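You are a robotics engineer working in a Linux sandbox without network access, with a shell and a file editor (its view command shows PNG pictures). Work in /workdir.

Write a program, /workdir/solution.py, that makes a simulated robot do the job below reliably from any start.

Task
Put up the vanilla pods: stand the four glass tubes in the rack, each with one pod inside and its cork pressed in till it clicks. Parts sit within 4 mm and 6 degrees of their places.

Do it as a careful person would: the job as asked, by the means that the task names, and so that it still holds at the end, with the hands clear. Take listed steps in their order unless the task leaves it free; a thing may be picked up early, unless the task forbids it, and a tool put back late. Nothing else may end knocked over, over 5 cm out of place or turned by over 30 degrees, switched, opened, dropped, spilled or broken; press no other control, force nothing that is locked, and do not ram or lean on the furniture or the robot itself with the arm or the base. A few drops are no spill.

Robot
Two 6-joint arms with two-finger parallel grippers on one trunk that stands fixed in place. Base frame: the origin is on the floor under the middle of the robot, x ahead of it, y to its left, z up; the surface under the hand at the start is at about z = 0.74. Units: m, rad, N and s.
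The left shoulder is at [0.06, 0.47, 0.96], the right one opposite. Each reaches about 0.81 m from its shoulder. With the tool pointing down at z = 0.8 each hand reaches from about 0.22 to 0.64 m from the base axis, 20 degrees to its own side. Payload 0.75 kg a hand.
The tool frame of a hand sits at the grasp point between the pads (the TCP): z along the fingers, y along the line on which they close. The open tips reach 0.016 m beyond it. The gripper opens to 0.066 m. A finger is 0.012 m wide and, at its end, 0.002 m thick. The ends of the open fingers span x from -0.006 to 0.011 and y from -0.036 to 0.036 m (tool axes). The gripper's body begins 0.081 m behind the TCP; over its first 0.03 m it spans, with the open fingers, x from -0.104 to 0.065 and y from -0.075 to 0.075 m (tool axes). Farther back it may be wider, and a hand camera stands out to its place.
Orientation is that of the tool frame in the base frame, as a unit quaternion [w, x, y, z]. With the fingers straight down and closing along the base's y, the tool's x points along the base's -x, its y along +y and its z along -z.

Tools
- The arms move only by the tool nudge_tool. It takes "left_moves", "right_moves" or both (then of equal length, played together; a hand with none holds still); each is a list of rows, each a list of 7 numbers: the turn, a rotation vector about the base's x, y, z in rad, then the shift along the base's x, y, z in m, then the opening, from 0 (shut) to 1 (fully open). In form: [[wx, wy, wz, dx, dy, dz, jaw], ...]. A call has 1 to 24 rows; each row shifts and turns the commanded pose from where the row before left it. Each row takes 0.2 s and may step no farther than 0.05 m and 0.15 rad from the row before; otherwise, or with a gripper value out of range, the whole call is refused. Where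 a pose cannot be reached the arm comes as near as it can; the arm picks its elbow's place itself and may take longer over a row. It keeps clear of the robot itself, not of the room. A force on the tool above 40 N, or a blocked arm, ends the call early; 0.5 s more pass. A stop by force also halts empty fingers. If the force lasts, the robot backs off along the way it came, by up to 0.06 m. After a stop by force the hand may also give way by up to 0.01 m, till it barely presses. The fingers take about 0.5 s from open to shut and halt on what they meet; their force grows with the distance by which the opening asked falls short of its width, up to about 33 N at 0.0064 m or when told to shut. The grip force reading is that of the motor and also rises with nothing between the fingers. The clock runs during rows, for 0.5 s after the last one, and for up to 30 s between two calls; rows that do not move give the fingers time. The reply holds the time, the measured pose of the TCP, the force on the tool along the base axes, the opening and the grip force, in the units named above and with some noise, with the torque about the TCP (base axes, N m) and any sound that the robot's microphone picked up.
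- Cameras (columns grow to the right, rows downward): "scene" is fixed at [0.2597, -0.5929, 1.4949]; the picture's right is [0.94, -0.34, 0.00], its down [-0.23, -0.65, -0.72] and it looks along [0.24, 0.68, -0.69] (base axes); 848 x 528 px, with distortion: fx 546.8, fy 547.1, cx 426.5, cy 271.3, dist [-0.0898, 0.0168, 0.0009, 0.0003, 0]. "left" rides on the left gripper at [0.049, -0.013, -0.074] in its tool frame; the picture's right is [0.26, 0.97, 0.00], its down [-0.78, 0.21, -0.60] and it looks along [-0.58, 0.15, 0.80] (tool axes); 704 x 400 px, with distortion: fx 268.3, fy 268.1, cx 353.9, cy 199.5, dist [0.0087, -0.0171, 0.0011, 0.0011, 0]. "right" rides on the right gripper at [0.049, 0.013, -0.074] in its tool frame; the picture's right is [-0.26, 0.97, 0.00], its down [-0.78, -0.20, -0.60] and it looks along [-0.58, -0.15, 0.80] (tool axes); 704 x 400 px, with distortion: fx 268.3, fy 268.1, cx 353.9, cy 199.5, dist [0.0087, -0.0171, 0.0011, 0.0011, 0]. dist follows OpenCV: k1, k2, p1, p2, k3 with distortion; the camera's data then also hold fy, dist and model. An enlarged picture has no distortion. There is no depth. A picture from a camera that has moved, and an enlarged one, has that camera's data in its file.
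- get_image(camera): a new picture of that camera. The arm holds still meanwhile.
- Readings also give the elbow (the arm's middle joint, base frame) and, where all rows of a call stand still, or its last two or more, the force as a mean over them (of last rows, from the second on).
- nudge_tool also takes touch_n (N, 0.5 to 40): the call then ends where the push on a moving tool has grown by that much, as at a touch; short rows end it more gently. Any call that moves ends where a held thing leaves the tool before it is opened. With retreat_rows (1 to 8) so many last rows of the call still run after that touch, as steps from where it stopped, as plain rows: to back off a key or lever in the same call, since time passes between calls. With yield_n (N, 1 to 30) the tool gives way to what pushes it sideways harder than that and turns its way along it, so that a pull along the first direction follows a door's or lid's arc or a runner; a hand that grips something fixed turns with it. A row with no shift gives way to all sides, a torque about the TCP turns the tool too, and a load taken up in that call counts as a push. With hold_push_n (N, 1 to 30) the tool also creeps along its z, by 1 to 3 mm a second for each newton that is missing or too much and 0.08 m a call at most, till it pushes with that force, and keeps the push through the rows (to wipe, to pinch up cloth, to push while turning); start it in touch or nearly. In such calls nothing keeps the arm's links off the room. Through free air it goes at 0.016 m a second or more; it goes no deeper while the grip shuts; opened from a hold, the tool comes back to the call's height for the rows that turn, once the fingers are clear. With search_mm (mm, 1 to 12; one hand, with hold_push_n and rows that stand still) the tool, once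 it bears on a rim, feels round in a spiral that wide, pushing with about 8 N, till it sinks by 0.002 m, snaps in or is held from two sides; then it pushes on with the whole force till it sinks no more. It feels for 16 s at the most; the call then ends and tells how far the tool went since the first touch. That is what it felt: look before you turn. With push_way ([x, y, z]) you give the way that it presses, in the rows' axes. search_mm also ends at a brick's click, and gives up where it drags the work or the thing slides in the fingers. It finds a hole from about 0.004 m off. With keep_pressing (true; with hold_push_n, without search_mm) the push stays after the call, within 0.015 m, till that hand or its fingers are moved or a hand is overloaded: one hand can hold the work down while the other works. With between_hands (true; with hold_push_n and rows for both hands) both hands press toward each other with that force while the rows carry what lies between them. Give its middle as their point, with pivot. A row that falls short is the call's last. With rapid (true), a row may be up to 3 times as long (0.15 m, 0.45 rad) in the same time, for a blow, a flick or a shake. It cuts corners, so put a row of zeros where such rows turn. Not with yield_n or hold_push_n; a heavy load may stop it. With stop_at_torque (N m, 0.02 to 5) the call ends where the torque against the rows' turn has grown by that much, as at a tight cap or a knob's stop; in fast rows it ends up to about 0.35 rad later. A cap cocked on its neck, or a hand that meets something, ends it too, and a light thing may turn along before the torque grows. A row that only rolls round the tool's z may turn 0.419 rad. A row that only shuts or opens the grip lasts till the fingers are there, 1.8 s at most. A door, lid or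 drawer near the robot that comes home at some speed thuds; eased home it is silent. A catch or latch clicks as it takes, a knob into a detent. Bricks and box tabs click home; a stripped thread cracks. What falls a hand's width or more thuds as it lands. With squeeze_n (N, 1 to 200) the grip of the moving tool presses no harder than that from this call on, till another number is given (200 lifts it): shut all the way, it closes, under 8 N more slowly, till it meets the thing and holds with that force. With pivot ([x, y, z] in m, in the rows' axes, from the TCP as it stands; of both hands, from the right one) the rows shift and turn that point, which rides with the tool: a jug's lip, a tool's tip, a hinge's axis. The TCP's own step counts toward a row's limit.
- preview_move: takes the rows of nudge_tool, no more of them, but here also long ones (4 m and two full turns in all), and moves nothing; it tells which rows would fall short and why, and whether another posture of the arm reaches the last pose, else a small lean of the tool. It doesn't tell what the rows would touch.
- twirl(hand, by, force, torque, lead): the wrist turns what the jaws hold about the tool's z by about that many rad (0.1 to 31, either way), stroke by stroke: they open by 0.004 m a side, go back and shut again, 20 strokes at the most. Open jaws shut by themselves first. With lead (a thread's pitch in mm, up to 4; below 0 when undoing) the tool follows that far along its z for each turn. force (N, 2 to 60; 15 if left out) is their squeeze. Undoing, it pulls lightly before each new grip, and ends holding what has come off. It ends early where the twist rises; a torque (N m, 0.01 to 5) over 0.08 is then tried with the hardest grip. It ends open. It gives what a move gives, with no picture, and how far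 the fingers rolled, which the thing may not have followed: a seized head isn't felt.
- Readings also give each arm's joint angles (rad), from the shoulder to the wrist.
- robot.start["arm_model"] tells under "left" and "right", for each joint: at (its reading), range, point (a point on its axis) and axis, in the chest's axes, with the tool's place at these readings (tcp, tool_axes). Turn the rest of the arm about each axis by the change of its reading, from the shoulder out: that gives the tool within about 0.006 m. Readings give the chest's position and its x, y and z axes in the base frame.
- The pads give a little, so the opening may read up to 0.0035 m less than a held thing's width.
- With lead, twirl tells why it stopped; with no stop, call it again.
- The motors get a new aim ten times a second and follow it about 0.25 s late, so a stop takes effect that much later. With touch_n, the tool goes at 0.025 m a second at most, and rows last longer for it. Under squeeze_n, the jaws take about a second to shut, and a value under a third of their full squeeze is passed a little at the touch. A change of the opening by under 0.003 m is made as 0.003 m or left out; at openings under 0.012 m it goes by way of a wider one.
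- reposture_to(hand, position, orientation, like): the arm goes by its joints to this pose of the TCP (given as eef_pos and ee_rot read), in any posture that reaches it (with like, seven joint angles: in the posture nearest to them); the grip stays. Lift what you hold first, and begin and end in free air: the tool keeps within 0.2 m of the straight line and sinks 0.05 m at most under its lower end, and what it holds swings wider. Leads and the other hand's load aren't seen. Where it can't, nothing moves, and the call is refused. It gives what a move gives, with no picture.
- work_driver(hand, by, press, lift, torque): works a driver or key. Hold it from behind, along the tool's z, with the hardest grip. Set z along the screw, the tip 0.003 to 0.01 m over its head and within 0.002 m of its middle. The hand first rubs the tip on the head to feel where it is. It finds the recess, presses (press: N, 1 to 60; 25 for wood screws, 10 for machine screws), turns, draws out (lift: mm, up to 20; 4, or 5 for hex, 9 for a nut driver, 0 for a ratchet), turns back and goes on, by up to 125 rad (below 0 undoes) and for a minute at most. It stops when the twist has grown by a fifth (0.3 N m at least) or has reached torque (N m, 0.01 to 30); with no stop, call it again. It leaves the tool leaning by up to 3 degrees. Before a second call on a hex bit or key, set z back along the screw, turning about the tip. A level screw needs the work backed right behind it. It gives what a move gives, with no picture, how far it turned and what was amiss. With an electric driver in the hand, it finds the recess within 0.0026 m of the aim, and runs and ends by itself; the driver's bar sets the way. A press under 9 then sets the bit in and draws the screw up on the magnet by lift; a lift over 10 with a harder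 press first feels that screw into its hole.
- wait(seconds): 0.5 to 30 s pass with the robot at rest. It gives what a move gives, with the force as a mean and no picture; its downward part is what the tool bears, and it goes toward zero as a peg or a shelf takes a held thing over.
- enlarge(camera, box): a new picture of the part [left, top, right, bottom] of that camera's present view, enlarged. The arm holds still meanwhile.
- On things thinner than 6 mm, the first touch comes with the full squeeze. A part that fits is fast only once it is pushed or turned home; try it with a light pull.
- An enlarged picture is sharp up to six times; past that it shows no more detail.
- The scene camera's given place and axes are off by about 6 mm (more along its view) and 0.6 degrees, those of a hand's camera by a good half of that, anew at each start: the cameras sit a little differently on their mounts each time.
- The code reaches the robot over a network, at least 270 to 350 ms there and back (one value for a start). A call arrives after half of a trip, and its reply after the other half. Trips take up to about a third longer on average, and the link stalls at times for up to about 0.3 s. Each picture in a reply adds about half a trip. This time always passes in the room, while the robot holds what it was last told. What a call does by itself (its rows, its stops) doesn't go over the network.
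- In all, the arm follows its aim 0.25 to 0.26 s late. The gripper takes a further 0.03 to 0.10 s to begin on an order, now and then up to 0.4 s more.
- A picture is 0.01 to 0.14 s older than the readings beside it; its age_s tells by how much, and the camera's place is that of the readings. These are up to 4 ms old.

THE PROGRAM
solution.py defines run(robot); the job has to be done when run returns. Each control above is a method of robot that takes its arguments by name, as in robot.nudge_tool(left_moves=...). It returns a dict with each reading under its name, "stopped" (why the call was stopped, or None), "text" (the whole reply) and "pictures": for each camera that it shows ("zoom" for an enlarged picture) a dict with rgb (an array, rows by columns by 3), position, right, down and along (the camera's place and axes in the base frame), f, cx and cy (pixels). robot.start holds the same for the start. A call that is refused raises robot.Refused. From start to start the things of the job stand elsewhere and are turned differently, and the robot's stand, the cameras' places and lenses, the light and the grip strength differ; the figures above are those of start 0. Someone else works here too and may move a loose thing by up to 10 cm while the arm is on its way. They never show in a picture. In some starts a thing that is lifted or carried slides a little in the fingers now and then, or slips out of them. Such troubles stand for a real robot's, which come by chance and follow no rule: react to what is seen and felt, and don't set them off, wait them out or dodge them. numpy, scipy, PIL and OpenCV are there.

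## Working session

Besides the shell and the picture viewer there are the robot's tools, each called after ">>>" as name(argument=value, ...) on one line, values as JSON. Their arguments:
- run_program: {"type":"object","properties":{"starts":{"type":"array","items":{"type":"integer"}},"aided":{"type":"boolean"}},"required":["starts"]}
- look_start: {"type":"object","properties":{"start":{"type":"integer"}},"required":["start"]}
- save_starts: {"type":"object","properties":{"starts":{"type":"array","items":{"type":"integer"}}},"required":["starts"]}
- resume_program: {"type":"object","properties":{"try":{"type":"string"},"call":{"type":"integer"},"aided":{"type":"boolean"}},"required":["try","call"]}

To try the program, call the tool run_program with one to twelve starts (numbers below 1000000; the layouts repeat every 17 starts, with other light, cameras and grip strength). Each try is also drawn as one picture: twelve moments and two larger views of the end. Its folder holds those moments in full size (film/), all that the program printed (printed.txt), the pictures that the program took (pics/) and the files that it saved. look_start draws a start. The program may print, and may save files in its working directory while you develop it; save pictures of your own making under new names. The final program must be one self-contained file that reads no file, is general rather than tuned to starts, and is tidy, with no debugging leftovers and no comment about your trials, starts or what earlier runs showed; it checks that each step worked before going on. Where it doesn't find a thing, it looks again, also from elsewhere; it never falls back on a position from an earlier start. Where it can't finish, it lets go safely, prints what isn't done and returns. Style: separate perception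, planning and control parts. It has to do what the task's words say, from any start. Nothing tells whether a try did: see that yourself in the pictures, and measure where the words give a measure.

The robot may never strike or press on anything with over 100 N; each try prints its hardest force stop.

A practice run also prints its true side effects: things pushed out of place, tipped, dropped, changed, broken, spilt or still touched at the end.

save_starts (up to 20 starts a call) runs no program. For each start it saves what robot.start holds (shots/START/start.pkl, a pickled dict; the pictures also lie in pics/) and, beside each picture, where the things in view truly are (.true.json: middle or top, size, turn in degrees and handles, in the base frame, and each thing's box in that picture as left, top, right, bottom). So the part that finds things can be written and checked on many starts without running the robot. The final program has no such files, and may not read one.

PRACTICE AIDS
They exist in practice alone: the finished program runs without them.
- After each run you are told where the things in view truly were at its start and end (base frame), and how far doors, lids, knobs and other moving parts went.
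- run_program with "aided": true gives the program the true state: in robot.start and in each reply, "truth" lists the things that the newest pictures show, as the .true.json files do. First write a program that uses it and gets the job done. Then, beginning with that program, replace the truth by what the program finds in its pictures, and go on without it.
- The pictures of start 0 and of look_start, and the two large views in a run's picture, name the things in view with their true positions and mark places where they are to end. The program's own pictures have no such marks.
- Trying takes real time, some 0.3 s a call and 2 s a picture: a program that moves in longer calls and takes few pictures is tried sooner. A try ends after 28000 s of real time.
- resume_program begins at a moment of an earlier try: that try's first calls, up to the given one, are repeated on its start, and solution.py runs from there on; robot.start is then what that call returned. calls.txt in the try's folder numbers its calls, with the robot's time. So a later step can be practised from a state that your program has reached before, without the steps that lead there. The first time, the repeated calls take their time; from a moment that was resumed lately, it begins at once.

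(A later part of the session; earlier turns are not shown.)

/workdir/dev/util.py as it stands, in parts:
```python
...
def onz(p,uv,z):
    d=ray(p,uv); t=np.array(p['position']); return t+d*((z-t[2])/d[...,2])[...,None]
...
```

View /workdir/tmp/a.png

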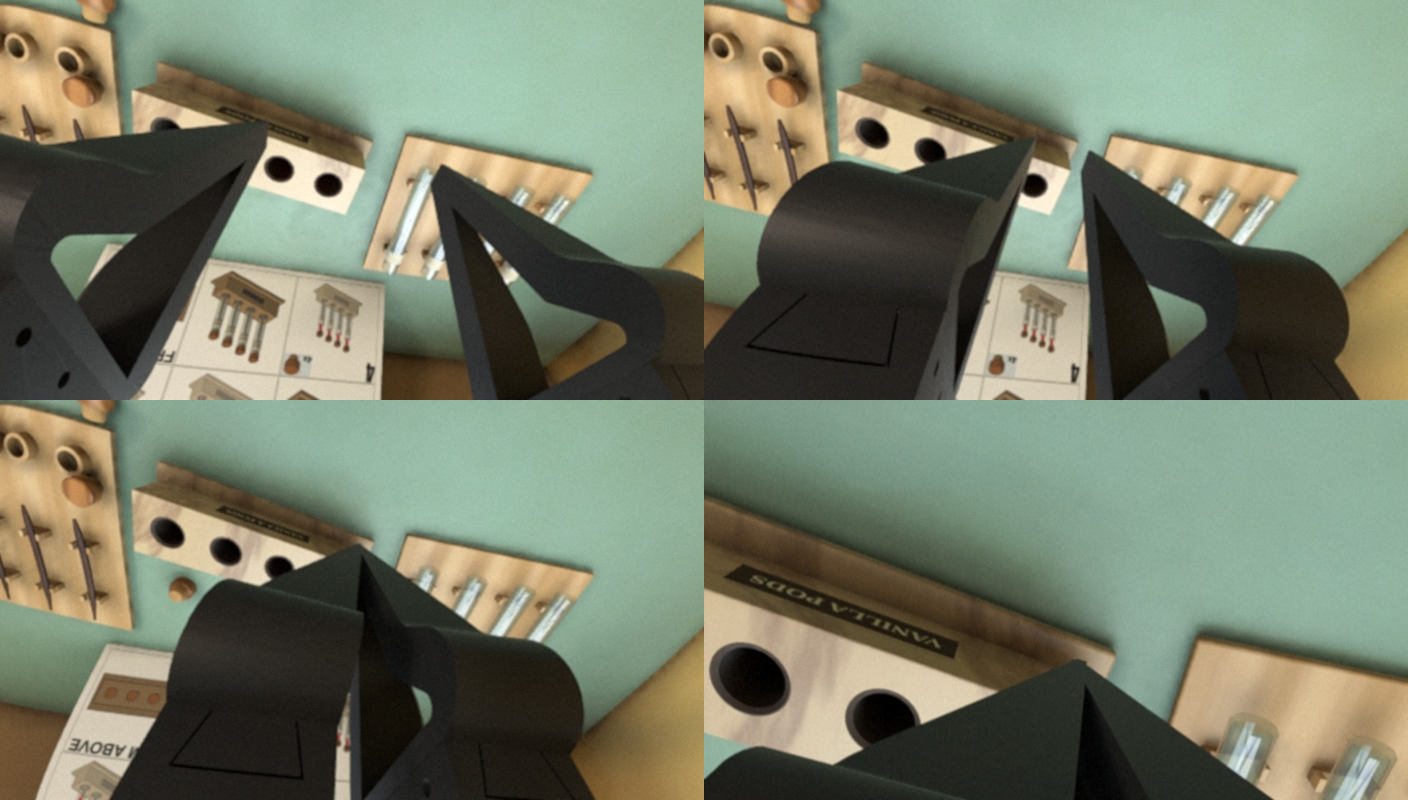

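View /workdir/runs/004_start12/film.png

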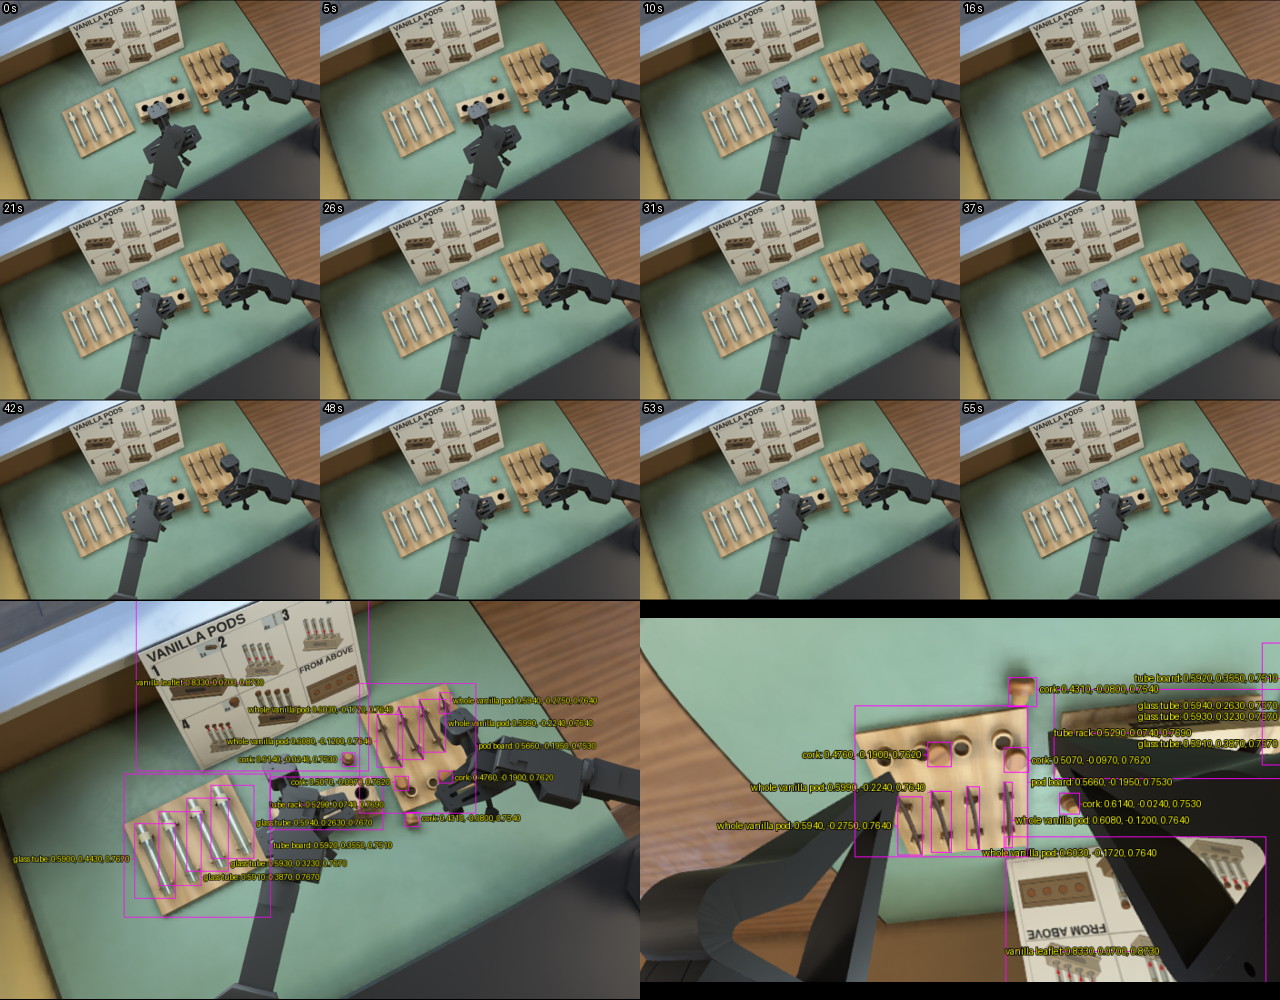

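```bash
cd /workdir/dev; cat > kin.py <<'E'
import numpy as np
from scipy.spatial.transform import Rotation as Rot
SIDE={'left':-1,'right':1}
UP,FORE,HAND,BEND=np.hypot(.3,.06),0.3,0.2,np.arctan2(.06,.3)
LO=np.array([-3.054,-1.815,0.035,-3.054,-1.832,-3.054]);HI=np.array([3.054,1.2217,3.106,3.054,2.199,3.054])
def rz(a): c,s=np.cos(a),np.sin(a); return np.array([[c,-s,0],[s,c,0],[0,0,1.]])
def ry(a): c,s=np.cos(a),np.sin(a); return np.array([[c,0,s],[0,1,0],[-s,0,c]])
def rx(a): c,s=np.cos(a),np.sin(a); return np.array([[1,0,0],[0,c,-s],[0,s,c]])
def chain(h,q):
    s=SIDE[h]; S=np.array([.06,-.47*s,.96]); A=rz(s*q[0])
    E=S+A@ry(q[1]+BEND)[:,2]*UP; B=A@ry(q[1]+q[2]); W=E+B[:,2]*FORE
    C=B@rz(s*q[3]); R=C@ry(q[4])@rz(s*q[5]); P=W+R[:,2]*HAND
    ax=np.array([[0,0,s],A[:,1],A[:,1],s*B[:,2],C[:,1],s*R[:,2]]); pt=np.array([S,S,E,W,W,W])
    return P,R,ax,pt
def fk(h,q): return chain(h,q)[:2]
def jac(h,q):
    P,R,ax,pt=chain(h,q); return np.vstack([np.cross(ax,P-pt).T,ax.T])
def ik_all(h,P,R):
    s=SIDE[h]; w=P-R[:,2]*HAND-[.06,-.47*s,.96]; d=np.linalg.norm(w)
    c=(d*d-UP**2-FORE**2)/(2*UP*FORE)
    if abs(c)>1: return []
    e=np.arccos(c); yaw=np.arctan2(w[1],w[0]); a=np.arctan2(np.hypot(w[0],w[1]),w[2])-np.arctan2(FORE*np.sin(e),UP+FORE*np.cos(e))
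    M=(rz(yaw)@ry(a+e)).T@R; out=[]
    for k in (1,-1):
        q=np.array([s*yaw,a-BEND,e+BEND,s*np.arctan2(k*M[1,2],k*M[0,2]),k*np.arccos(np.clip(M[2,2],-1,1)),s*np.arctan2(k*M[2,1],-k*M[2,0])])
        if np.all(q>LO) and np.all(q<HI): out.append(q)
    return out
def ik(h,P,R,near):
    o=ik_all(h,P,R)
    return min(o,key=lambda q:np.abs(q-near).sum()) if o else None
def toolR(heading,lean,roll=0):
    return rz(np.radians(heading))@ry(np.pi-np.radians(lean))@rz(np.radians(roll))
def quatR(q): return Rot.from_quat(np.r_[q[1:],q[0]]).as_matrix()
def rv(R): return Rot.from_matrix(R).as_rotvec()
def j6(r,h): return np.delete(np.array(r[h+'_joint angles']),2)
E
cat > exp1.py <<'E'
import pickle,time
class A:
    def __init__(s,robot):
        s.r=robot; s.last=robot.start; s.log=[]
        s.cmd={h:(np.array(robot.start[h+'_eef_pos']),toolR(0,0)) for h in SIDE}
        s.qc={h:ik(h,*s.cmd[h],j6(robot.start,h)) for h in SIDE}; s.jaw={h:1. for h in SIDE}
    def go(s,tg,step=0.04,**kw):
        n=1
        while True:
            rows={}
            for h,q in tg.items():
                ps=[fk(h,s.qc[h]+(q-s.qc[h])*k/n) for k in range(n+1)]
                rows[h]=np.array([np.r_[rv(b[1]@a[1].T),b[0]-a[0],s.jaw[h]] for a,b in zip(ps,ps[1:])])
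            if all(np.linalg.norm(r[:,:3],axis=1).max()<0.14 and np.linalg.norm(r[:,3:6],axis=1).max()<step for r in rows.values()): break
            n+=1
        for k in range(0,n,24):
            s.last=s.r.nudge_tool(**{h+'_moves':r[k:k+24].tolist() for h,r in rows.items()},**kw)
            if s.last['stopped']: print('STOP',s.last['stopped'])
        s.qc.update(tg); s.rec()
    def rec(s):
        s.log.append(dict(kind='move',qc=dict(s.qc),r={k:v for k,v in s.last.items() if k!='pictures'}))
    def pose(s,**kw):
        tg={h:ik(h,np.array(v[0]),v[1],s.qc[h]) for h,v in kw.items()}
        if any(v is None for v in tg.values()): print('no ik',kw); return
        s.go(tg)
    def pic(s,h):
        r=s.r.get_image(camera=h); s.log.append(dict(kind='pic',h=h,p=r['pictures'][h]))
def run(robot):
    a=A(robot); t0=time.time(); rng=np.random.default_rng(0)
    a.pose(left=([.33,.45,1.05],toolR(0,0)),right=([.33,-.55,1.05],toolR(0,0))); a.pic('scene')
    P=[([.45,.33,.95],0,0,0),([.55,.33,.90],-15,10,0),([.50,.2,.93],-30,20,0),([.50,.2,.93],-30,20,60),([.50,.2,.93],-30,20,-60),([.45,.16,.95],-40,40,-140),([.45,.16,.97],-40,75,-170),([.45,.16,.97],-70,85,-170),([.42,.2,.95],-20,40,-60),([.45,.33,.95],0,0,0)]
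    for p,hd,ln,ro in P:
        pr=np.array(p)*[1,-1,1]+[0,0.03,0]
        a.pose(left=(p,toolR(hd,ln,ro)),right=(pr,toolR(-hd,ln,-ro)))
        a.pic('left'); a.pic('right')
        print(time.time()-t0,a.last['t'])
    for k in range(14):
        a.go({h:a.qc[h]+rng.normal(0,1,6)*[.02,.02,.02,.04,.04,.04] for h in SIDE})
    print(time.time()-t0,a.last['t'])
    pickle.dump(a.log,open('log.pkl','wb'))
E
cat kin.py exp1.py > ../solution.py; python3 -c "
from kin import *
import pickle
for i in range(3):
    s=pickle.load(open(f'../shots/{i}/start.pkl','rb'))
    for h in SIDE:
        q=j6(s,h); P,R=fk(h,q); print(P-s[h+'_eef_pos'],rv(R@quatR(s[h+'_ee_rot']).T).round(4),(ik(h,P,R,q)-q).round(6))
P=[([.45,.33,.95],0,0,0),([.55,.33,.90],-15,10,0),([.50,.2,.93],-30,20,0),([.50,.2,.93],-30,20,60),([.50,.2,.93],-30,20,-60),([.45,.16,.95],-40,40,-140),([.45,.16,.97],-40,75,-170),([.45,.16,.97],-70,85,-170),([.42,.2,.95],-20,40,-60),([.45,.33,.95],0,0,0)]
q=j6(s,'left')
for p,a,b,c in P:
    q=ik('left',np.array(p),toolR(a,b,c),q); print(q.round(2))
"; python3 -c "
from util import *
p=json.load(open('../shots/1/pics/000_scene.json'))
for z in (0.8,0.85,0.88):
  print(z,onz(p,[[1083-848,127],[1288-848,480]],z))
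p=json.load(open('../shots/6/pics/000_scene.json'))
for z in (0.8,0.85,0.88):
  print(z,onz(p,[[135,175],[410,413]],z))
print('table',onz(p,[[322,52],[636,234],[100,185],[520,395]],0.74))
"
```

```text
[ 0.00016907 -0.00010735 -0.00037851] [0.0006 0.0025 0.001 ] [ 0.  0. -0. -0.  0. -0.]
[ 0.00040065  0.0002137  -0.00034908] [0.0014 0.0009 0.0006] [ 0. -0.  0. -0. -0.  0.]
[ 2.93702835e-04 -7.70819882e-04  9.78134147e-05] [-0.0016  0.0005 -0.002 ] [ 0.  0.  0.  0.  0. -0.]
[ 0.00043103 -0.00036769  0.0001825 ] [0.0007 0.0009 0.    ] [-0. -0. -0. -0.  0.  0.]
[ 3.19616465e-04 -2.76635329e-04  4.43259584e-05] [-0.001  -0.0003 -0.0012] [ 0. -0.  0. -0.  0.  0.]
[-9.25801534e-06  4.54959557e-05 -3.72620096e-04] [-0.001   0.0015 -0.    ] [ 0. -0. -0. -0.  0.  0.]
[ 0.34  0.23  1.64 -0.    1.27  0.34]
[ 0.28  0.48  1.43 -0.    1.05  0.02]
[ 0.55  0.37  1.54 -0.01  0.88  0.04]
[ 0.55  0.37  1.54 -0.01  0.88 -1.01]
[ 0.55  0.37  1.54 -0.01  0.88  1.08]
[0.66 0.16 1.91 0.06 0.37 2.36]
[ 0.65  0.16  2.26 -0.08 -0.59  3.02]
[0.36 0.34 2.13 2.12 1.08 0.39]
[ 0.76  0.04  2.07  2.52 -0.45 -1.2 ]
[ 0.34  0.23  1.64 -0.    1.27  0.34]
0.8 [[ 0.2136  0.667   0.8   ]
 [ 0.1941 -0.6005  0.8   ]]
0.85 [[ 0.2046  0.5837  0.85  ]
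 [ 0.1862 -0.6106  0.85  ]]
0.88 [[ 0.1991  0.5337  0.88  ]
 [ 0.1814 -0.6167  0.88  ]]
0.8 [[ 0.1769  0.6442  0.8   ]
 [ 0.1826 -0.3598  0.8   ]]
0.85 [[ 0.1674  0.583   0.85  ]
 [ 0.1729 -0.3702  0.85  ]]
0.88 [[ 0.1618  0.5462  0.88  ]
 [ 0.1671 -0.3764  0.88  ]]
table [[ 0.9385  0.7164  0.74  ]
 [ 0.9306 -0.4932  0.74  ]
 [ 0.0985  0.7678  0.74  ]
 [ 0.3765 -0.503   0.74  ]]
```

>>> run_program(starts=[12,3,6,9])

```text
start 12: the program ran to its end; ended at 60 s after 46 calls; force stops 0; side effects: none; picture: runs/005_start12/film.png
truly, at the start (base frame, m): tube rack middle [0.529, 0.074, 0.769], turned -98.0 degrees; glass tube middle [0.59, 0.443, 0.767], turned 91.0 degrees; glass tube middle [0.591, 0.387, 0.767], turned 91.0 degrees; glass tube middle [0.593, 0.323, 0.767], turned 91.0 degrees; glass tube middle [0.594, 0.263, 0.767], turned 91.0 degrees; whole vanilla pod middle [0.608, -0.12, 0.764], turned 85.0 degrees; whole vanilla pod middle [0.603, -0.172, 0.764], turned 85.0 degrees; whole vanilla pod middle [0.599, -0.224, 0.764], turned 85.0 degrees; whole vanilla pod middle [0.594, -0.275, 0.764], turned 85.0 degrees; cork middle [0.507, -0.097, 0.762], turned -11.0 degrees; cork middle [0.476, -0.19, 0.762], turned 112.0 degrees; cork middle [0.614, -0.024, 0.753], turned 78.0 degrees; cork middle [0.431, -0.08, 0.754], turned 77.0 degrees; pod board middle [0.566, -0.195, 0.753], turned -95.0 degrees
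truly, at the end (base frame, m): tube rack middle [0.529, 0.074, 0.769], turned -98.0 degrees; glass tube middle [0.59, 0.443, 0.767], turned 91.0 degrees; glass tube middle [0.591, 0.387, 0.767], turned 91.0 degrees; glass tube middle [0.593, 0.323, 0.767], turned 91.0 degrees; glass tube middle [0.594, 0.263, 0.767], turned 91.0 degrees; whole vanilla pod middle [0.608, -0.12, 0.764], turned 85.0 degrees; whole vanilla pod middle [0.603, -0.172, 0.764], turned 85.0 degrees; whole vanilla pod middle [0.599, -0.224, 0.764], turned 85.0 degrees; whole vanilla pod middle [0.594, -0.275, 0.764], turned 85.0 degrees; cork middle [0.507, -0.097, 0.762], turned -11.0 degrees; cork middle [0.476, -0.19, 0.762], turned 112.0 degrees; cork middle [0.614, -0.024, 0.753], turned 78.0 degrees; cork middle [0.431, -0.08, 0.754], turned 77.0 degrees; tube board middle [0.592, 0.355, 0.751], turned -89.0 degrees; pod board middle [0.566, -0.195, 0.753], turned -95.0 degrees
10.209160566329956 7.0
14.376306295394897 9.5
18.635788202285767 12.2
23.8317391872406 15.7
29.456319570541382 20.6
34.0386004447937 24.5
38.5926079750061 27.8
42.80947160720825 31.6
48.709840536117554 36.5
56.4168164730072 43.3
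70.73257803916931 59.4

start 3: the program ran to its end; ended at 60 s after 46 calls; force stops 0; side effects: none; picture: runs/005_start3/film.png
truly, at the start (base frame, m): tube rack middle [0.617, 0.069, 0.769], turned 65.0 degrees; glass tube middle [0.574, 0.447, 0.767], turned 94.0 degrees; glass tube middle [0.578, 0.391, 0.767], turned 94.0 degrees; glass tube middle [0.583, 0.328, 0.767], turned 94.0 degrees; glass tube middle [0.588, 0.268, 0.767], turned 94.0 degrees; whole vanilla pod middle [0.6, -0.121, 0.764], turned 93.0 degrees; whole vanilla pod middle [0.603, -0.173, 0.764], turned 93.0 degrees; whole vanilla pod middle [0.605, -0.225, 0.764], turned 93.0 degrees; whole vanilla pod middle [0.608, -0.277, 0.764], turned 93.0 degrees; cork middle [0.437, -0.285, 0.753], turned -165.0 degrees; cork middle [0.447, -0.18, 0.762], turned 147.0 degrees; cork middle [0.481, -0.232, 0.763], turned -87.0 degrees; cork middle [0.526, -0.368, 0.753], turned 173.0 degrees; pod board middle [0.569, -0.202, 0.753], turned -87.0 degrees; tube board middle [0.581, 0.359, 0.751], turned -86.0 degrees
truly, at the end (base frame, m): tube rack middle [0.617, 0.069, 0.769], turned 65.0 degrees; glass tube middle [0.574, 0.447, 0.767], turned 94.0 degrees; glass tube middle [0.578, 0.391, 0.767], turned 94.0 degrees; glass tube middle [0.583, 0.328, 0.767], turned 94.0 degrees; glass tube middle [0.588, 0.268, 0.767], turned 94.0 degrees; whole vanilla pod middle [0.6, -0.121, 0.764], turned 93.0 degrees; whole vanilla pod middle [0.603, -0.173, 0.764], turned 93.0 degrees; whole vanilla pod middle [0.605, -0.225, 0.764], turned 93.0 degrees; whole vanilla pod middle [0.608, -0.277, 0.764], turned 93.0 degrees; cork middle [0.437, -0.285, 0.753], turned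 -165.0 degrees; cork middle [0.447, -0.18, 0.762], turned 147.0 degrees; cork middle [0.481, -0.232, 0.763], turned -87.0 degrees; cork middle [0.526, -0.368, 0.753], turned 173.0 degrees; tube board middle [0.581, 0.359, 0.751], turned -86.0 degrees; pod board middle [0.569, -0.202, 0.753], turned -87.0 degrees
9.217708826065063 6.0
12.9156973361969 8.6
17.05207061767578 11.4
22.673136234283447 15.0
28.903855800628662 20.2
32.92868113517761 24.3
37.640785217285156 27.6
42.87459444999695 31.4
49.271989583969116 36.5
55.67526459693909 42.9
69.52060627937317 59.4

start 6: the program ran to its end; ended at 55 s after 46 calls; force stops 0; side effects: none; picture: runs/005_start6/film.png
truly, at the start (base frame, m): tube rack middle [0.563, 0.07, 0.769], turned 32.0 degrees; glass tube middle [0.591, 0.448, 0.767], turned 82.0 degrees; glass tube middle [0.583, 0.392, 0.767], turned 82.0 degrees; glass tube middle [0.573, 0.329, 0.767], turned 82.0 degrees; glass tube middle [0.565, 0.27, 0.767], turned 82.0 degrees; whole vanilla pod middle [0.603, -0.121, 0.764], turned 90.0 degrees; whole vanilla pod middle [0.603, -0.173, 0.764], turned 90.0 degrees; whole vanilla pod middle [0.603, -0.225, 0.764], turned 90.0 degrees; whole vanilla pod middle [0.603, -0.277, 0.764], turned 90.0 degrees; cork middle [0.433, -0.145, 0.753], turned -5.0 degrees; cork middle [0.478, -0.174, 0.763], turned -90.0 degrees; cork middle [0.674, -0.32, 0.753], turned -54.0 degrees; cork middle [0.377, -0.297, 0.753], turned 62.0 degrees
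truly, at the end (base frame, m): tube rack middle [0.563, 0.07, 0.769], turned 32.0 degrees; glass tube middle [0.591, 0.448, 0.767], turned 82.0 degrees; glass tube middle [0.583, 0.392, 0.767], turned 82.0 degrees; glass tube middle [0.573, 0.329, 0.767], turned 82.0 degrees; glass tube middle [0.565, 0.27, 0.767], turned 82.0 degrees; whole vanilla pod middle [0.603, -0.121, 0.764], turned 90.0 degrees; whole vanilla pod middle [0.603, -0.173, 0.764], turned 90.0 degrees; whole vanilla pod middle [0.603, -0.225, 0.764], turned 90.0 degrees; whole vanilla pod middle [0.603, -0.277, 0.764], turned 90.0 degrees; cork middle [0.433, -0.145, 0.753], turned -5.0 degrees; cork middle [0.478, -0.174, 0.763], turned -90.0 degrees; cork middle [0.674, -0.32, 0.753], turned -54.0 degrees; cork middle [0.377, -0.297, 0.753], turned 62.0 degrees; pod board middle [0.568, -0.2, 0.753], turned -90.0 degrees; tube board middle [0.578, 0.361, 0.751], turned -98.0 degrees; vanilla leaflet middle [0.828, 0.111, 0.873], turned -92.0 degrees
10.333303213119507 6.6
15.098059892654419 9.2
19.821631908416748 12.1
25.89096164703369 15.7
31.275574445724487 20.9
36.14036011695862 25.1
40.65756678581238 28.5
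45.19173240661621 32.5
48.430964946746826 34.8
52.4168004989624 37.0
69.25442051887512 54.9

start 9: the program ran to its end; ended at 57 s after 46 calls; force stops 0; side effects: none; picture: runs/005_start9/film.png
truly, at the start (base frame, m): tube rack middle [0.606, 0.114, 0.769], turned 94.0 degrees; glass tube middle [0.573, 0.492, 0.767], turned 84.0 degrees; glass tube middle [0.567, 0.436, 0.767], turned 84.0 degrees; glass tube middle [0.56, 0.372, 0.767], turned 84.0 degrees; glass tube middle [0.553, 0.313, 0.767], turned 84.0 degrees; whole vanilla pod middle [0.603, -0.071, 0.764], turned 90.0 degrees; whole vanilla pod middle [0.603, -0.123, 0.764], turned 90.0 degrees; whole vanilla pod middle [0.603, -0.175, 0.764], turned 90.0 degrees; whole vanilla pod middle [0.603, -0.227, 0.764], turned 90.0 degrees; cork middle [0.478, -0.072, 0.763], turned -90.0 degrees; cork middle [0.478, -0.124, 0.763], turned -90.0 degrees; cork middle [0.478, -0.176, 0.763], turned -90.0 degrees; cork middle [0.463, -0.249, 0.762], turned -4.0 degrees; pod board middle [0.568, -0.15, 0.753], turned -90.0 degrees; tube board middle [0.563, 0.404, 0.751], turned -96.0 degrees
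truly, at the end (base frame, m): tube rack middle [0.606, 0.114, 0.769], turned 94.0 degrees; glass tube middle [0.573, 0.492, 0.767], turned 84.0 degrees; glass tube middle [0.567, 0.436, 0.767], turned 84.0 degrees; glass tube middle [0.56, 0.372, 0.767], turned 84.0 degrees; glass tube middle [0.553, 0.313, 0.767], turned 84.0 degrees; whole vanilla pod middle [0.603, -0.071, 0.764], turned 90.0 degrees; whole vanilla pod middle [0.603, -0.123, 0.764], turned 90.0 degrees; whole vanilla pod middle [0.603, -0.175, 0.764], turned 90.0 degrees; whole vanilla pod middle [0.603, -0.227, 0.764], turned 90.0 degrees; cork middle [0.478, -0.072, 0.763], turned -90.0 degrees; cork middle [0.478, -0.124, 0.763], turned -90.0 degrees; cork middle [0.478, -0.176, 0.763], turned -90.0 degrees; cork middle [0.463, -0.249, 0.762], turned -4.0 degrees; tube board middle [0.563, 0.404, 0.751], turned -96.0 degrees; pod board middle [0.568, -0.15, 0.753], turned -90.0 degrees
9.313289642333984 6.6
13.228931665420532 9.1
17.217799425125122 11.7
22.361730098724365 15.0
28.54832887649536 19.9
33.538318395614624 23.8
37.8847496509552 26.9
42.70553231239319 30.4
49.11110973358154 35.2
55.21272659301758 41.4
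67.07676911354065 56.9
```

```bash
cd /workdir; ls runs; for d in runs/00[5-8]*; do tail -n 3 $d/printed.txt; ls -l --time-style=full-iso $d | grep -E "solution|printed|log"; done
```

```text
002_start1
003_start12
004_start12
005_start12
005_start3
005_start6
005_start9
48.709840536117554 36.5
56.4168164730072 43.3
70.73257803916931 59.4
-rw-r--r-- 1 agent agent 18303681 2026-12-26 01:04:04.103875814 +0000 log.pkl
-rw-r--r-- 1 agent agent      252 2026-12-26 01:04:04.067875816 +0000 printed.txt
-rw-r--r-- 1 agent agent     4113 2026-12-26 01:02:52.333368096 +0000 solution.py
49.271989583969116 36.5
55.67526459693909 42.9
69.52060627937317 59.4
-rw-r--r-- 1 agent agent 18303578 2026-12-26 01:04:03.355875848 +0000 log.pkl
-rw-r--r-- 1 agent agent      254 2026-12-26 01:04:03.327875849 +0000 printed.txt
-rw-r--r-- 1 agent agent     4113 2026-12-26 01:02:52.936540374 +0000 solution.py
48.430964946746826 34.8
52.4168004989624 37.0
69.25442051887512 54.9
-rw-r--r-- 1 agent agent 18304094 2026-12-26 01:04:07.015875683 +0000 log.pkl
-rw-r--r-- 1 agent agent      255 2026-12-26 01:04:06.979875685 +0000 printed.txt
-rw-r--r-- 1 agent agent     4113 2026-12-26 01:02:56.886463169 +0000 solution.py
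49.11110973358154 35.2
55.21272659301758 41.4
67.07676911354065 56.9
-rw-r--r-- 1 agent agent 18303595 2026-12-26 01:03:59.567876018 +0000 log.pkl
-rw-r--r-- 1 agent agent      254 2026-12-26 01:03:59.503876021 +0000 printed.txt
-rw-r--r-- 1 agent agent     4113 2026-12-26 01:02:51.454807398 +0000 solution.py
```

```bash
cd /workdir/dev; cat > t3.py <<'E'
from util import *; from kin import *
for st in (12,3,6,9):
  L=pickle.load(open(f'../runs/005_start{st}/log.pkl','rb'))
  M=[l for l in L if l['kind']=='move']
  for h in SIDE:
    qc=np.array([m['qc'][h] for m in M]); q=np.array([j6(m['r'],h) for m in M])
    tau=np.array([jac(h,qq).T@np.r_[m['r'][h+'_ft_force'],m['r'][h+'_moment']] for qq,m in zip(q,M)])
    e=qc-q; dq=np.diff(q,axis=0)
    if st==12 and h=='left':
        for k in range(1,len(M)): print((dq[k-1]*1e3).round(0).astype(int),(e[k]*1e3).round(1),tau[k].round(2))
    out=[]
    for j in range(6):
        ok=(np.abs(dq[:,j])>0.008)&(np.abs(e[1:,j])<0.1)
        A=np.c_[np.ones(ok.sum()),np.sign(dq[ok,j])]; c=np.linalg.lstsq(A,e[1:][ok,j],rcond=None)[0]
        ok2=np.abs(e[:,j])<0.1
        k=np.polyfit(e[ok2,j],tau[ok2,j],1)
        out.append('%5.1f+-%4.1f(%3.1f) k%5.0f'%(c[0]*1e3,c[1]*1e3,np.std(A@c-e[1:][ok,j])*1e3,k[0]))
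    print(st,h[0],' | '.join(out))
E
python3 t3.py; python3 -c "
import pickle,cv2,numpy as np
L=pickle.load(open('../runs/005_start6/log.pkl','rb'))
ims=[cv2.resize(l['p']['rgb'][...,::-1],(422,240),interpolation=cv2.INTER_AREA) for l in L if l['kind']=='pic'][1:]
cv2.imwrite('../tmp/a.png',np.vstack([np.hstack(ims[i:i+4]) for i in range(0,20,4) if len(ims[i:i+4])==4]))
"
```

```text
[ 267  501 -250    0 -252  265] [  4.6   7.8  -6.   -2.  -20.2   9.6] [-0.11  0.82  3.74 -0.18  2.53 -0.05]
[ -61  248 -193   -2 -223 -319] [  0.5   9.6 -17.7  -3.5 -16.8   3.2] [-0.09  1.04  3.66 -0.15  2.49 -0.06]
[ 274  -70   66   -5 -159   10] [  1.5 -31.1  22.8  -8.7 -28.   11.7] [ 0.26  0.33 -3.88  0.21 -2.6   0.07]
[   -1    -5    10     0    -3 -1047] [  2.5 -26.1  12.8  -8.7 -25.   11.5] [-0.21  2.09 -0.41 -0.19 -1.25 -0.06]
[   0   -4    7   -9   -7 2096] [  2.5 -22.1   5.8   0.3 -18.    9.9] [ 0.33  0.13 -3.37  0.1  -2.21 -0.02]
[ 109 -216  370   51 -500 1300] [  1.4 -20.4  10.6  25.9 -26.7 -17.5] [ 0.4   1.33 -2.69 -0.05 -1.45 -0.11]
[  -5  -12  353 -109 -956  643] [ -1.2  -7.3   5.   -3.6 -32.2   0.8] [ 0.43  3.19 -0.52  0.01  0.78  0.07]
[  -97    45   -31   974   531 -1133] [ -194.6   133.1   -98.6  1213.1  1100.8 -1495.4] [ 0.67 -0.85  1.93 -0.11  0.39 -0.12]
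[  408   494    69   260 -1449 -1077] [ -209.9  -665.6  -221.7  1355.   1021.6 -2007.2] [ 0.39 -0.73 -1.11 -0.53  0.16  0.02]
[ -944  -482   252 -1708   873   -26] [ 321.6    9.8 -909.   546.  1872.8 -437.4] [-0.39  3.25  0.76  0.11  0.93  0.06]
[ 15   0   5  68 -11 -47] [ 309.2    7.1 -901.2  482.2 1862.4 -375.9] [-0.05 -1.26 -1.84  0.11 -0.44 -0.06]
[-62  11 -28 -23 -30 -16] [ 324.7   -8.2 -898.1  475.9 1870.6 -372.5] [ 0.4  -1.36  1.06 -0.14 -0.14  0.09]
[  7  17 -19  19 -27 -52] [ 335.7  -23.4 -894.   420.  1879.3 -311.7] [-0.29 -1.41  0.71 -0.1  -0.02 -0.11]
[ 55  33   0 161 -62 -11] [ 267.7  -59.  -878.3  318.8 1891.  -240.2] [-0.08 -1.74 -0.77 -0.05 -0.44 -0.1 ]
[ 34  35   0  59 -12 -80] [ 269.7  -67.7 -871.2  211.4 1902.8 -133.9] [-0.32 -2.58 -2.21  0.14 -0.94 -0.05]
[-34  -8  31 -35   9 -11] [ 295.   -83.1 -867.4  226.6 1907.  -133.3] [-0.25  3.33  0.1   0.2   0.93  0.1 ]
[  0   1  21  42 -31 -78] [ 315.   -96.4 -852.   131.8 1911.5  -17.9] [-0.17 -0.86 -1.51  0.05 -0.35 -0.1 ]
[ 51  37   0 159 -41   0] [ 238.5 -120.8 -840.3   24.6 1922.3   49.7] [-0.29 -3.02 -2.58  0.07 -1.23 -0.07]
[  2  -9  -2  58   7 -58] [ 239.7 -123.5 -865.2  -89.5 1935.4  147.3] [-0.49  4.3   3.11  0.06  1.99 -0.1 ]
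[-28  -1 -24  21  13   0] [ 222.7 -114.8 -852.8 -106.1 1919.4  155.4] [ 0.06  2.33  2.88 -0.1   1.04 -0.06]
[-42  17 -10 -91 -14 -35] [ 280.5 -114.9 -841.3  -72.2 1928.   159.6] [ 0.14 -1.66  0.92  0.   -0.24  0.1 ]
[ 58   2  15 127  61 -19] [ 229.6  -90.5 -856.6 -157.5 1923.1  224.6] [-0.23  2.55 -0.08 -0.    0.62 -0.09]
[ 45  -2 -24  82 -37  -7] [ 191.   -95.6 -870.6 -243.9 1927.9  274.8] [-0.52  0.36  1.43  0.14  0.49 -0.05]
[-47  -2 -18 -45  -5 -82] [ 244.   -95.8 -876.3 -294.8 1953.5  344.9] [ 0.44  4.1   3.26 -0.05  1.64  0.06]
12 l   1.5+- 1.0(1.3) k  -73 | -24.9+- 1.5(30.8) k   -4 | -14.0+-26.8(27.4) k  -45 | -19.1+- 6.1(44.9) k   -0 | -12.4+-12.4(5.6) k  116 |   0.9+- 2.0(11.4) k    0
12 r   2.0+--2.1(0.5) k  -16 |  27.6+- 6.0(40.3) k   -4 |  -2.5+-19.6(26.4) k  -41 |  -5.1+--18.7(30.8) k    1 | -30.9+--1.7(9.6) k  -67 |   9.3+--14.5(34.9) k   -1
3 l  -2.2+--0.7(1.1) k    2 | -22.1+- 0.7(26.3) k   -4 |  -9.3+-24.4(32.5) k  -36 | -19.4+- 7.7(44.4) k    1 | -14.5+-14.5(10.5) k  -16 |  -3.2+- 5.2(12.0) k   -0
3 r  -0.5+--0.6(0.3) k   92 |  12.3+- 2.6(35.5) k   -1 | -10.3+-21.1(26.0) k  -53 | -18.2+--16.9(28.4) k    1 | -11.1+-11.1(7.5) k  -26 |  12.6+--6.0(31.0) k   -1
6 l   0.8+- 0.3(2.5) k  -71 | -26.2+--10.6(29.9) k   26 |   5.7+- 7.1(2.7) k -262 |   0.9+-10.0(4.5) k   -5 | -14.7+-14.7(7.6) k -132 |   7.9+- 2.0(6.4) k    1
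6 r   5.7+--0.4(1.1) k  -61 | -23.8+- 6.6(8.0) k  -17 |  -4.5+-16.3(29.4) k  -43 |  -8.6+- 6.5(14.2) k   -0 | -11.8+-11.8(10.8) k  -71 |   4.2+- 6.5(7.4) k   -1
9 l  -2.0+- 1.5(3.1) k  -15 | -25.9+- 0.1(29.3) k   12 | -12.3+-27.4(30.1) k  -43 | -19.7+- 2.3(42.8) k    0 | -11.3+-11.3(6.0) k   37 |   0.4+- 3.8(8.4) k   -2
9 r  -1.3+- 1.6(1.8) k   30 |  17.0+- 6.2(37.1) k   -1 |   2.1+-19.2(28.1) k  -40 | -20.9+--29.6(26.9) k    0 | -15.4+-15.4(6.9) k  -36 |  18.1+--14.2(34.4) k   -1
```

View /workdir/tmp/a.png

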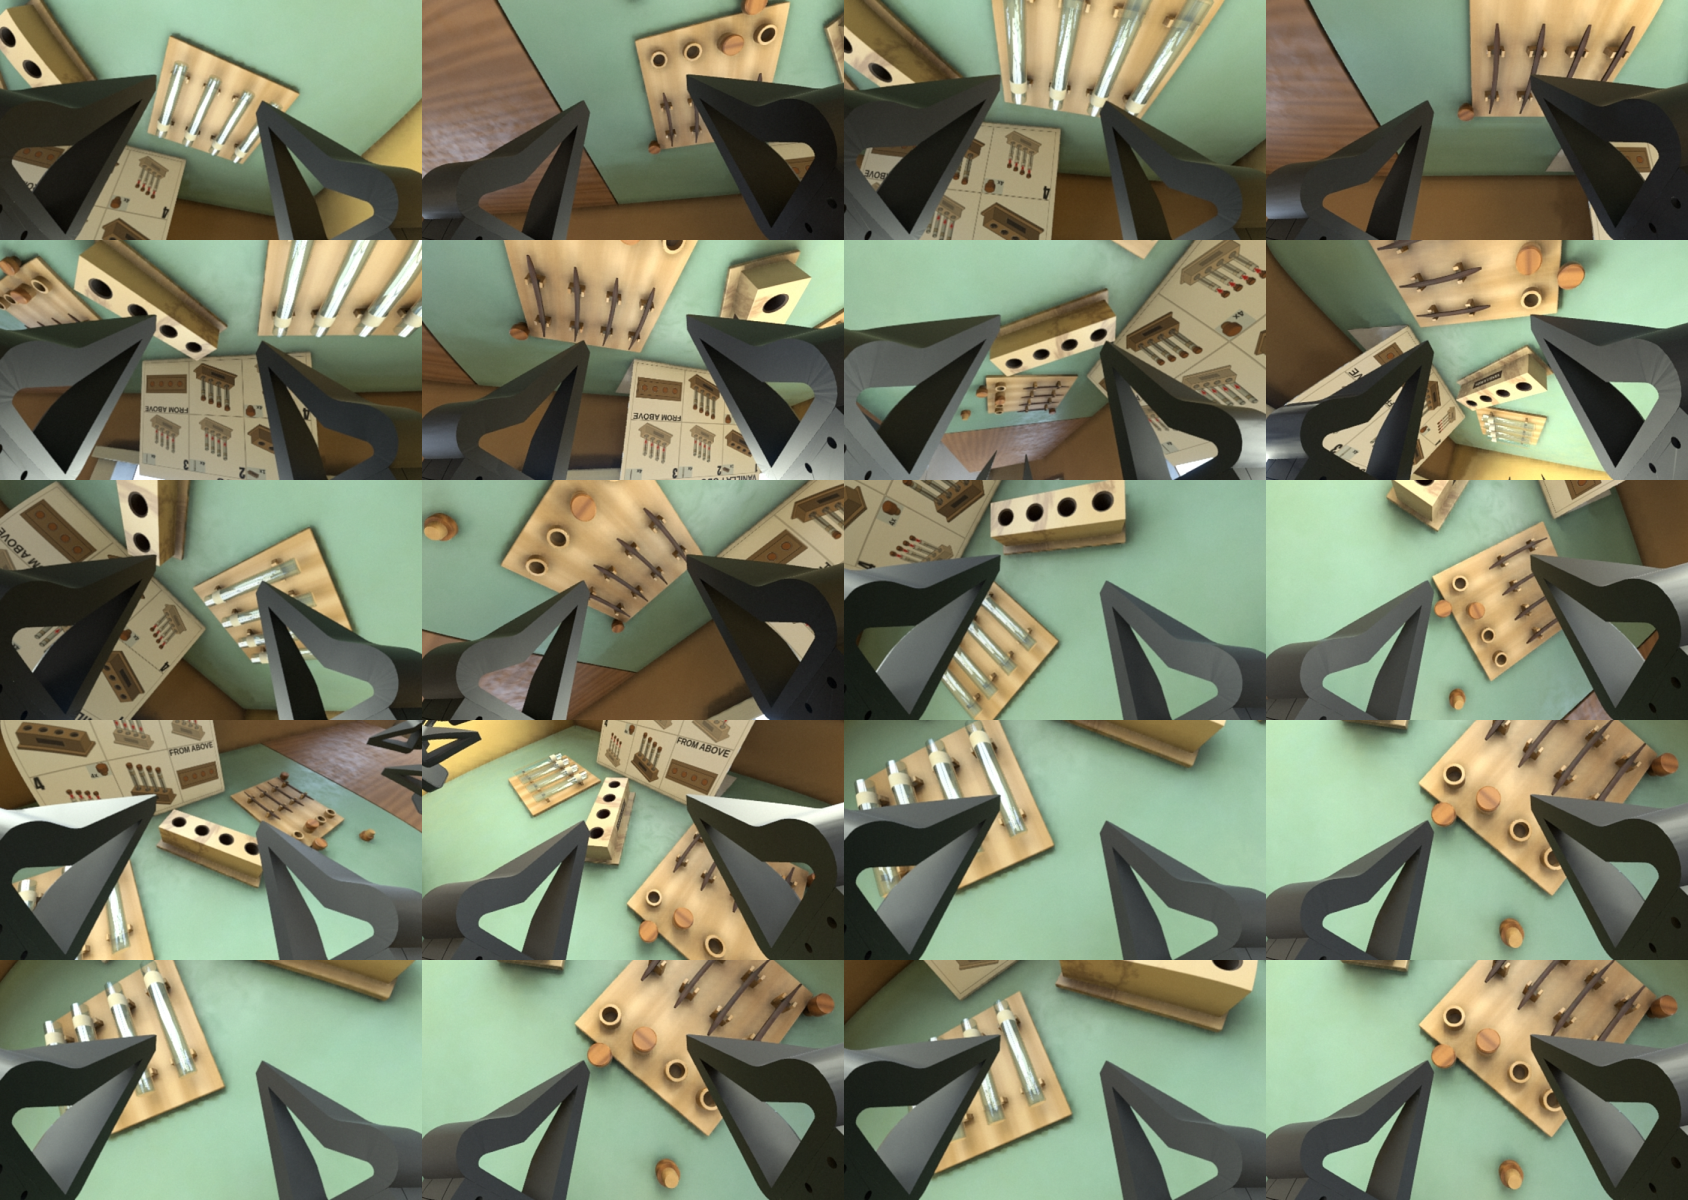

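```bash
cd /workdir/dev; python3 -c "
from util import *; from kin import *
for st in (12,6):
  L=pickle.load(open(f'../runs/005_start{st}/log.pkl','rb'))
  M=[l for l in L if l['kind']=='move']
  for k in (0,1,7,8,9,10,12):
    m=M[k]
    print(k,[l[:230] for l in m['r']['text'].split('\n') if not l.startswith(('left_','right_','chest','left joints','right joints'))])
    for h in ('left',): print('  ',j6(m['r'],h),m['qc'][h].round(2),np.array(m['r'][h+'_eef_pos'])-fk(h,m['qc'][h])[0])
"
```

```text
0 ['t: 3.6']
   [ 0.073 -0.276  1.892  0.002  1.545  0.07 ] [ 0.07 -0.29  1.91 -0.    1.52  0.07] [ 0.0008 -0.0002  0.0018]
1 ['t: 7.0']
   [0.34  0.225 1.642 0.002 1.293 0.335] [ 0.34  0.23  1.64 -0.    1.27  0.34] [-0.005   0.0033  0.0018]
7 ['t: 27.8']
   [ 0.656  0.166  2.255 -0.072 -0.555  3.018] [ 0.65  0.16  2.26 -0.08 -0.59  3.02] [-0.0006  0.0013 -0.0081]
8 ['t: 31.6', "left hand out of reach, approached as far as the arm can: row 8 (row 8: the arm can't take that pose from this posture; short by 0.009 m and 0.052 rad)", "right hand out of reach, approached as far as the arm can: row 8 (row 8: the arm can't take that pose from this posture; short by 0.01 m and 0.07 rad)"]
   [ 0.559  0.211  2.224  0.902 -0.024  1.885] [0.36 0.34 2.13 2.12 1.08 0.39] [-0.0085  0.0762 -0.1076]
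9 ['t: 36.5']
   [ 0.967  0.705  2.293  1.162 -1.473  0.808] [ 0.76  0.04  2.07  2.52 -0.45 -1.2 ] [-0.0032  0.0743 -0.1047]
10 ['t: 43.3']
   [ 0.023  0.223  2.545 -0.546 -0.6    0.782] [ 0.34  0.23  1.64 -0.    1.27  0.34] [-0.0074  0.0726 -0.1077]
12 ['t: 46.5']
   [-0.024  0.234  2.522 -0.501 -0.641  0.719] [ 0.3   0.23  1.62 -0.03  1.23  0.35] [-0.0099  0.0743 -0.1059]
0 ['t: 3.2']
   [ 0.077 -0.274  1.885 -0.003  1.55   0.073] [ 0.07 -0.29  1.91 -0.    1.52  0.07] [ 0.0013 -0.0002  0.0033]
1 ['t: 6.6']
   [0.34  0.227 1.637 0.    1.3   0.335] [ 0.34  0.23  1.64 -0.    1.27  0.34] [-0.0054  0.0034  0.0025]
7 ['t: 28.5']
   [ 0.66   0.162  2.25  -0.061 -0.545  3.   ] [ 0.65  0.16  2.26 -0.08 -0.59  3.02] [-0.0002 -0.0002 -0.0061]
8 ['t: 32.5', "left hand out of reach, approached as far as the arm can: row 8 (row 8: the arm can't take that pose from this posture; short by 0.009 m and 0.052 rad)"]
   [ 0.564  0.204  2.231  0.925 -0.033  1.869] [0.36 0.34 2.13 2.12 1.08 0.39] [-0.0094  0.076  -0.1057]
9 ['t: 34.8', "right hand out of reach, approached as far as the arm can: row 1 (row 1: the arm can't take that pose from this posture; short by 0.007 m and 0.14 rad)"]
   [ 0.63   0.239  2.211  1.323 -0.192  1.464] [ 0.76  0.04  2.07  2.52 -0.45 -1.2 ] [ 0.0271  0.0336 -0.0893]
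10 ['t: 37.0', "right hand out of reach, approached as far as the arm can: row 1 (row 1: the arm can't take that pose from this posture; short by 0.023 m and 0.087 rad)"]
   [ 0.618  0.253  2.189  0.897 -0.215  1.866] [ 0.34  0.23  1.64 -0.    1.27  0.34] [ 0.0145 -0.1059 -0.0757]
12 ['t: 40.6']
   [ 0.574  0.262  2.185  0.744 -0.281  1.983] [ 0.3   0.23  1.62 -0.03  1.23  0.35] [ 0.0157 -0.1076 -0.075 ]
```

```bash
cd /workdir/dev; python3 - <<'E'
s=open('exp1.py').read()
s=s[:s.index('def run')]
s+='''
def R2q(R): q=Rot.from_matrix(R).as_quat(); return np.r_[q[3],q[:3]]
def rep(a,h,q):
    P,R=fk(h,q); t=a.last['t']
    a.last=a.r.reposture_to(hand=h,position=P.tolist(),orientation=R2q(R).tolist(),like=np.insert(q,2,0).tolist())
    a.qc[h]=q; a.rec(); print('rep',h,round(a.last['t']-t,1),(q-j6(a.last,h)).round(3),a.last['stopped'])
def run(robot):
    a=A(robot); rng=np.random.default_rng(0)
    rack=[t for t in robot.start['truth'] if t['name']=='tube rack'][0]
    for p,hd,ln,ro in (([.52,.33,.90],-15,10,0),([.42,.16,.95],-50,90,0),([.42,.14,.95],-50,20,0)):
        rep(a,'left',ik('left',np.array(p),toolR(hd,ln,ro),a.qc['left']))
        rep(a,'right',ik('right',np.array(p)*[1,-1,1],toolR(-hd,ln,-ro),a.qc['right']))
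        sg=rng.choice([-1,1],6) if ln!=10 else np.ones(6)
        for d in [5,1,-1,-1,-1,-1,-1,-1,-3,1,1,1,1,1,1,0]:
            a.go({h:a.qc[h]+d*sg*0.008 for h in SIDE})
    rep(a,'right',ik('right',np.array([.35,-.45,1.0]),toolR(0,0),a.qc['right']))
    c=np.array(rack['centre']); u=rz(np.radians(rack['yaw']))[:,0]; u*=-np.sign(u[0]); hole=c+u*0.078
    a.jaw['left']=0
    for z in (0.86,0.83,0.81,0.802):
        a.pose(left=([hole[0],hole[1],z],toolR(-40,15))); a.pic('left')
    for k in range(1,6):
        a.pose(left=([hole[0]-0.035*k,hole[1],0.802],toolR(-40,15))); print(a.last['left_ft_force'])
    a.pic('left')
    a.pose(left=([hole[0]-0.175,hole[1],0.9],toolR(-40,15)))
    pickle.dump(a.log,open('log.pkl','wb'))
'''
open('exp2.py','w').write(s)
E
cat kin.py exp2.py > ../solution.py
```

```text
(no output)
```

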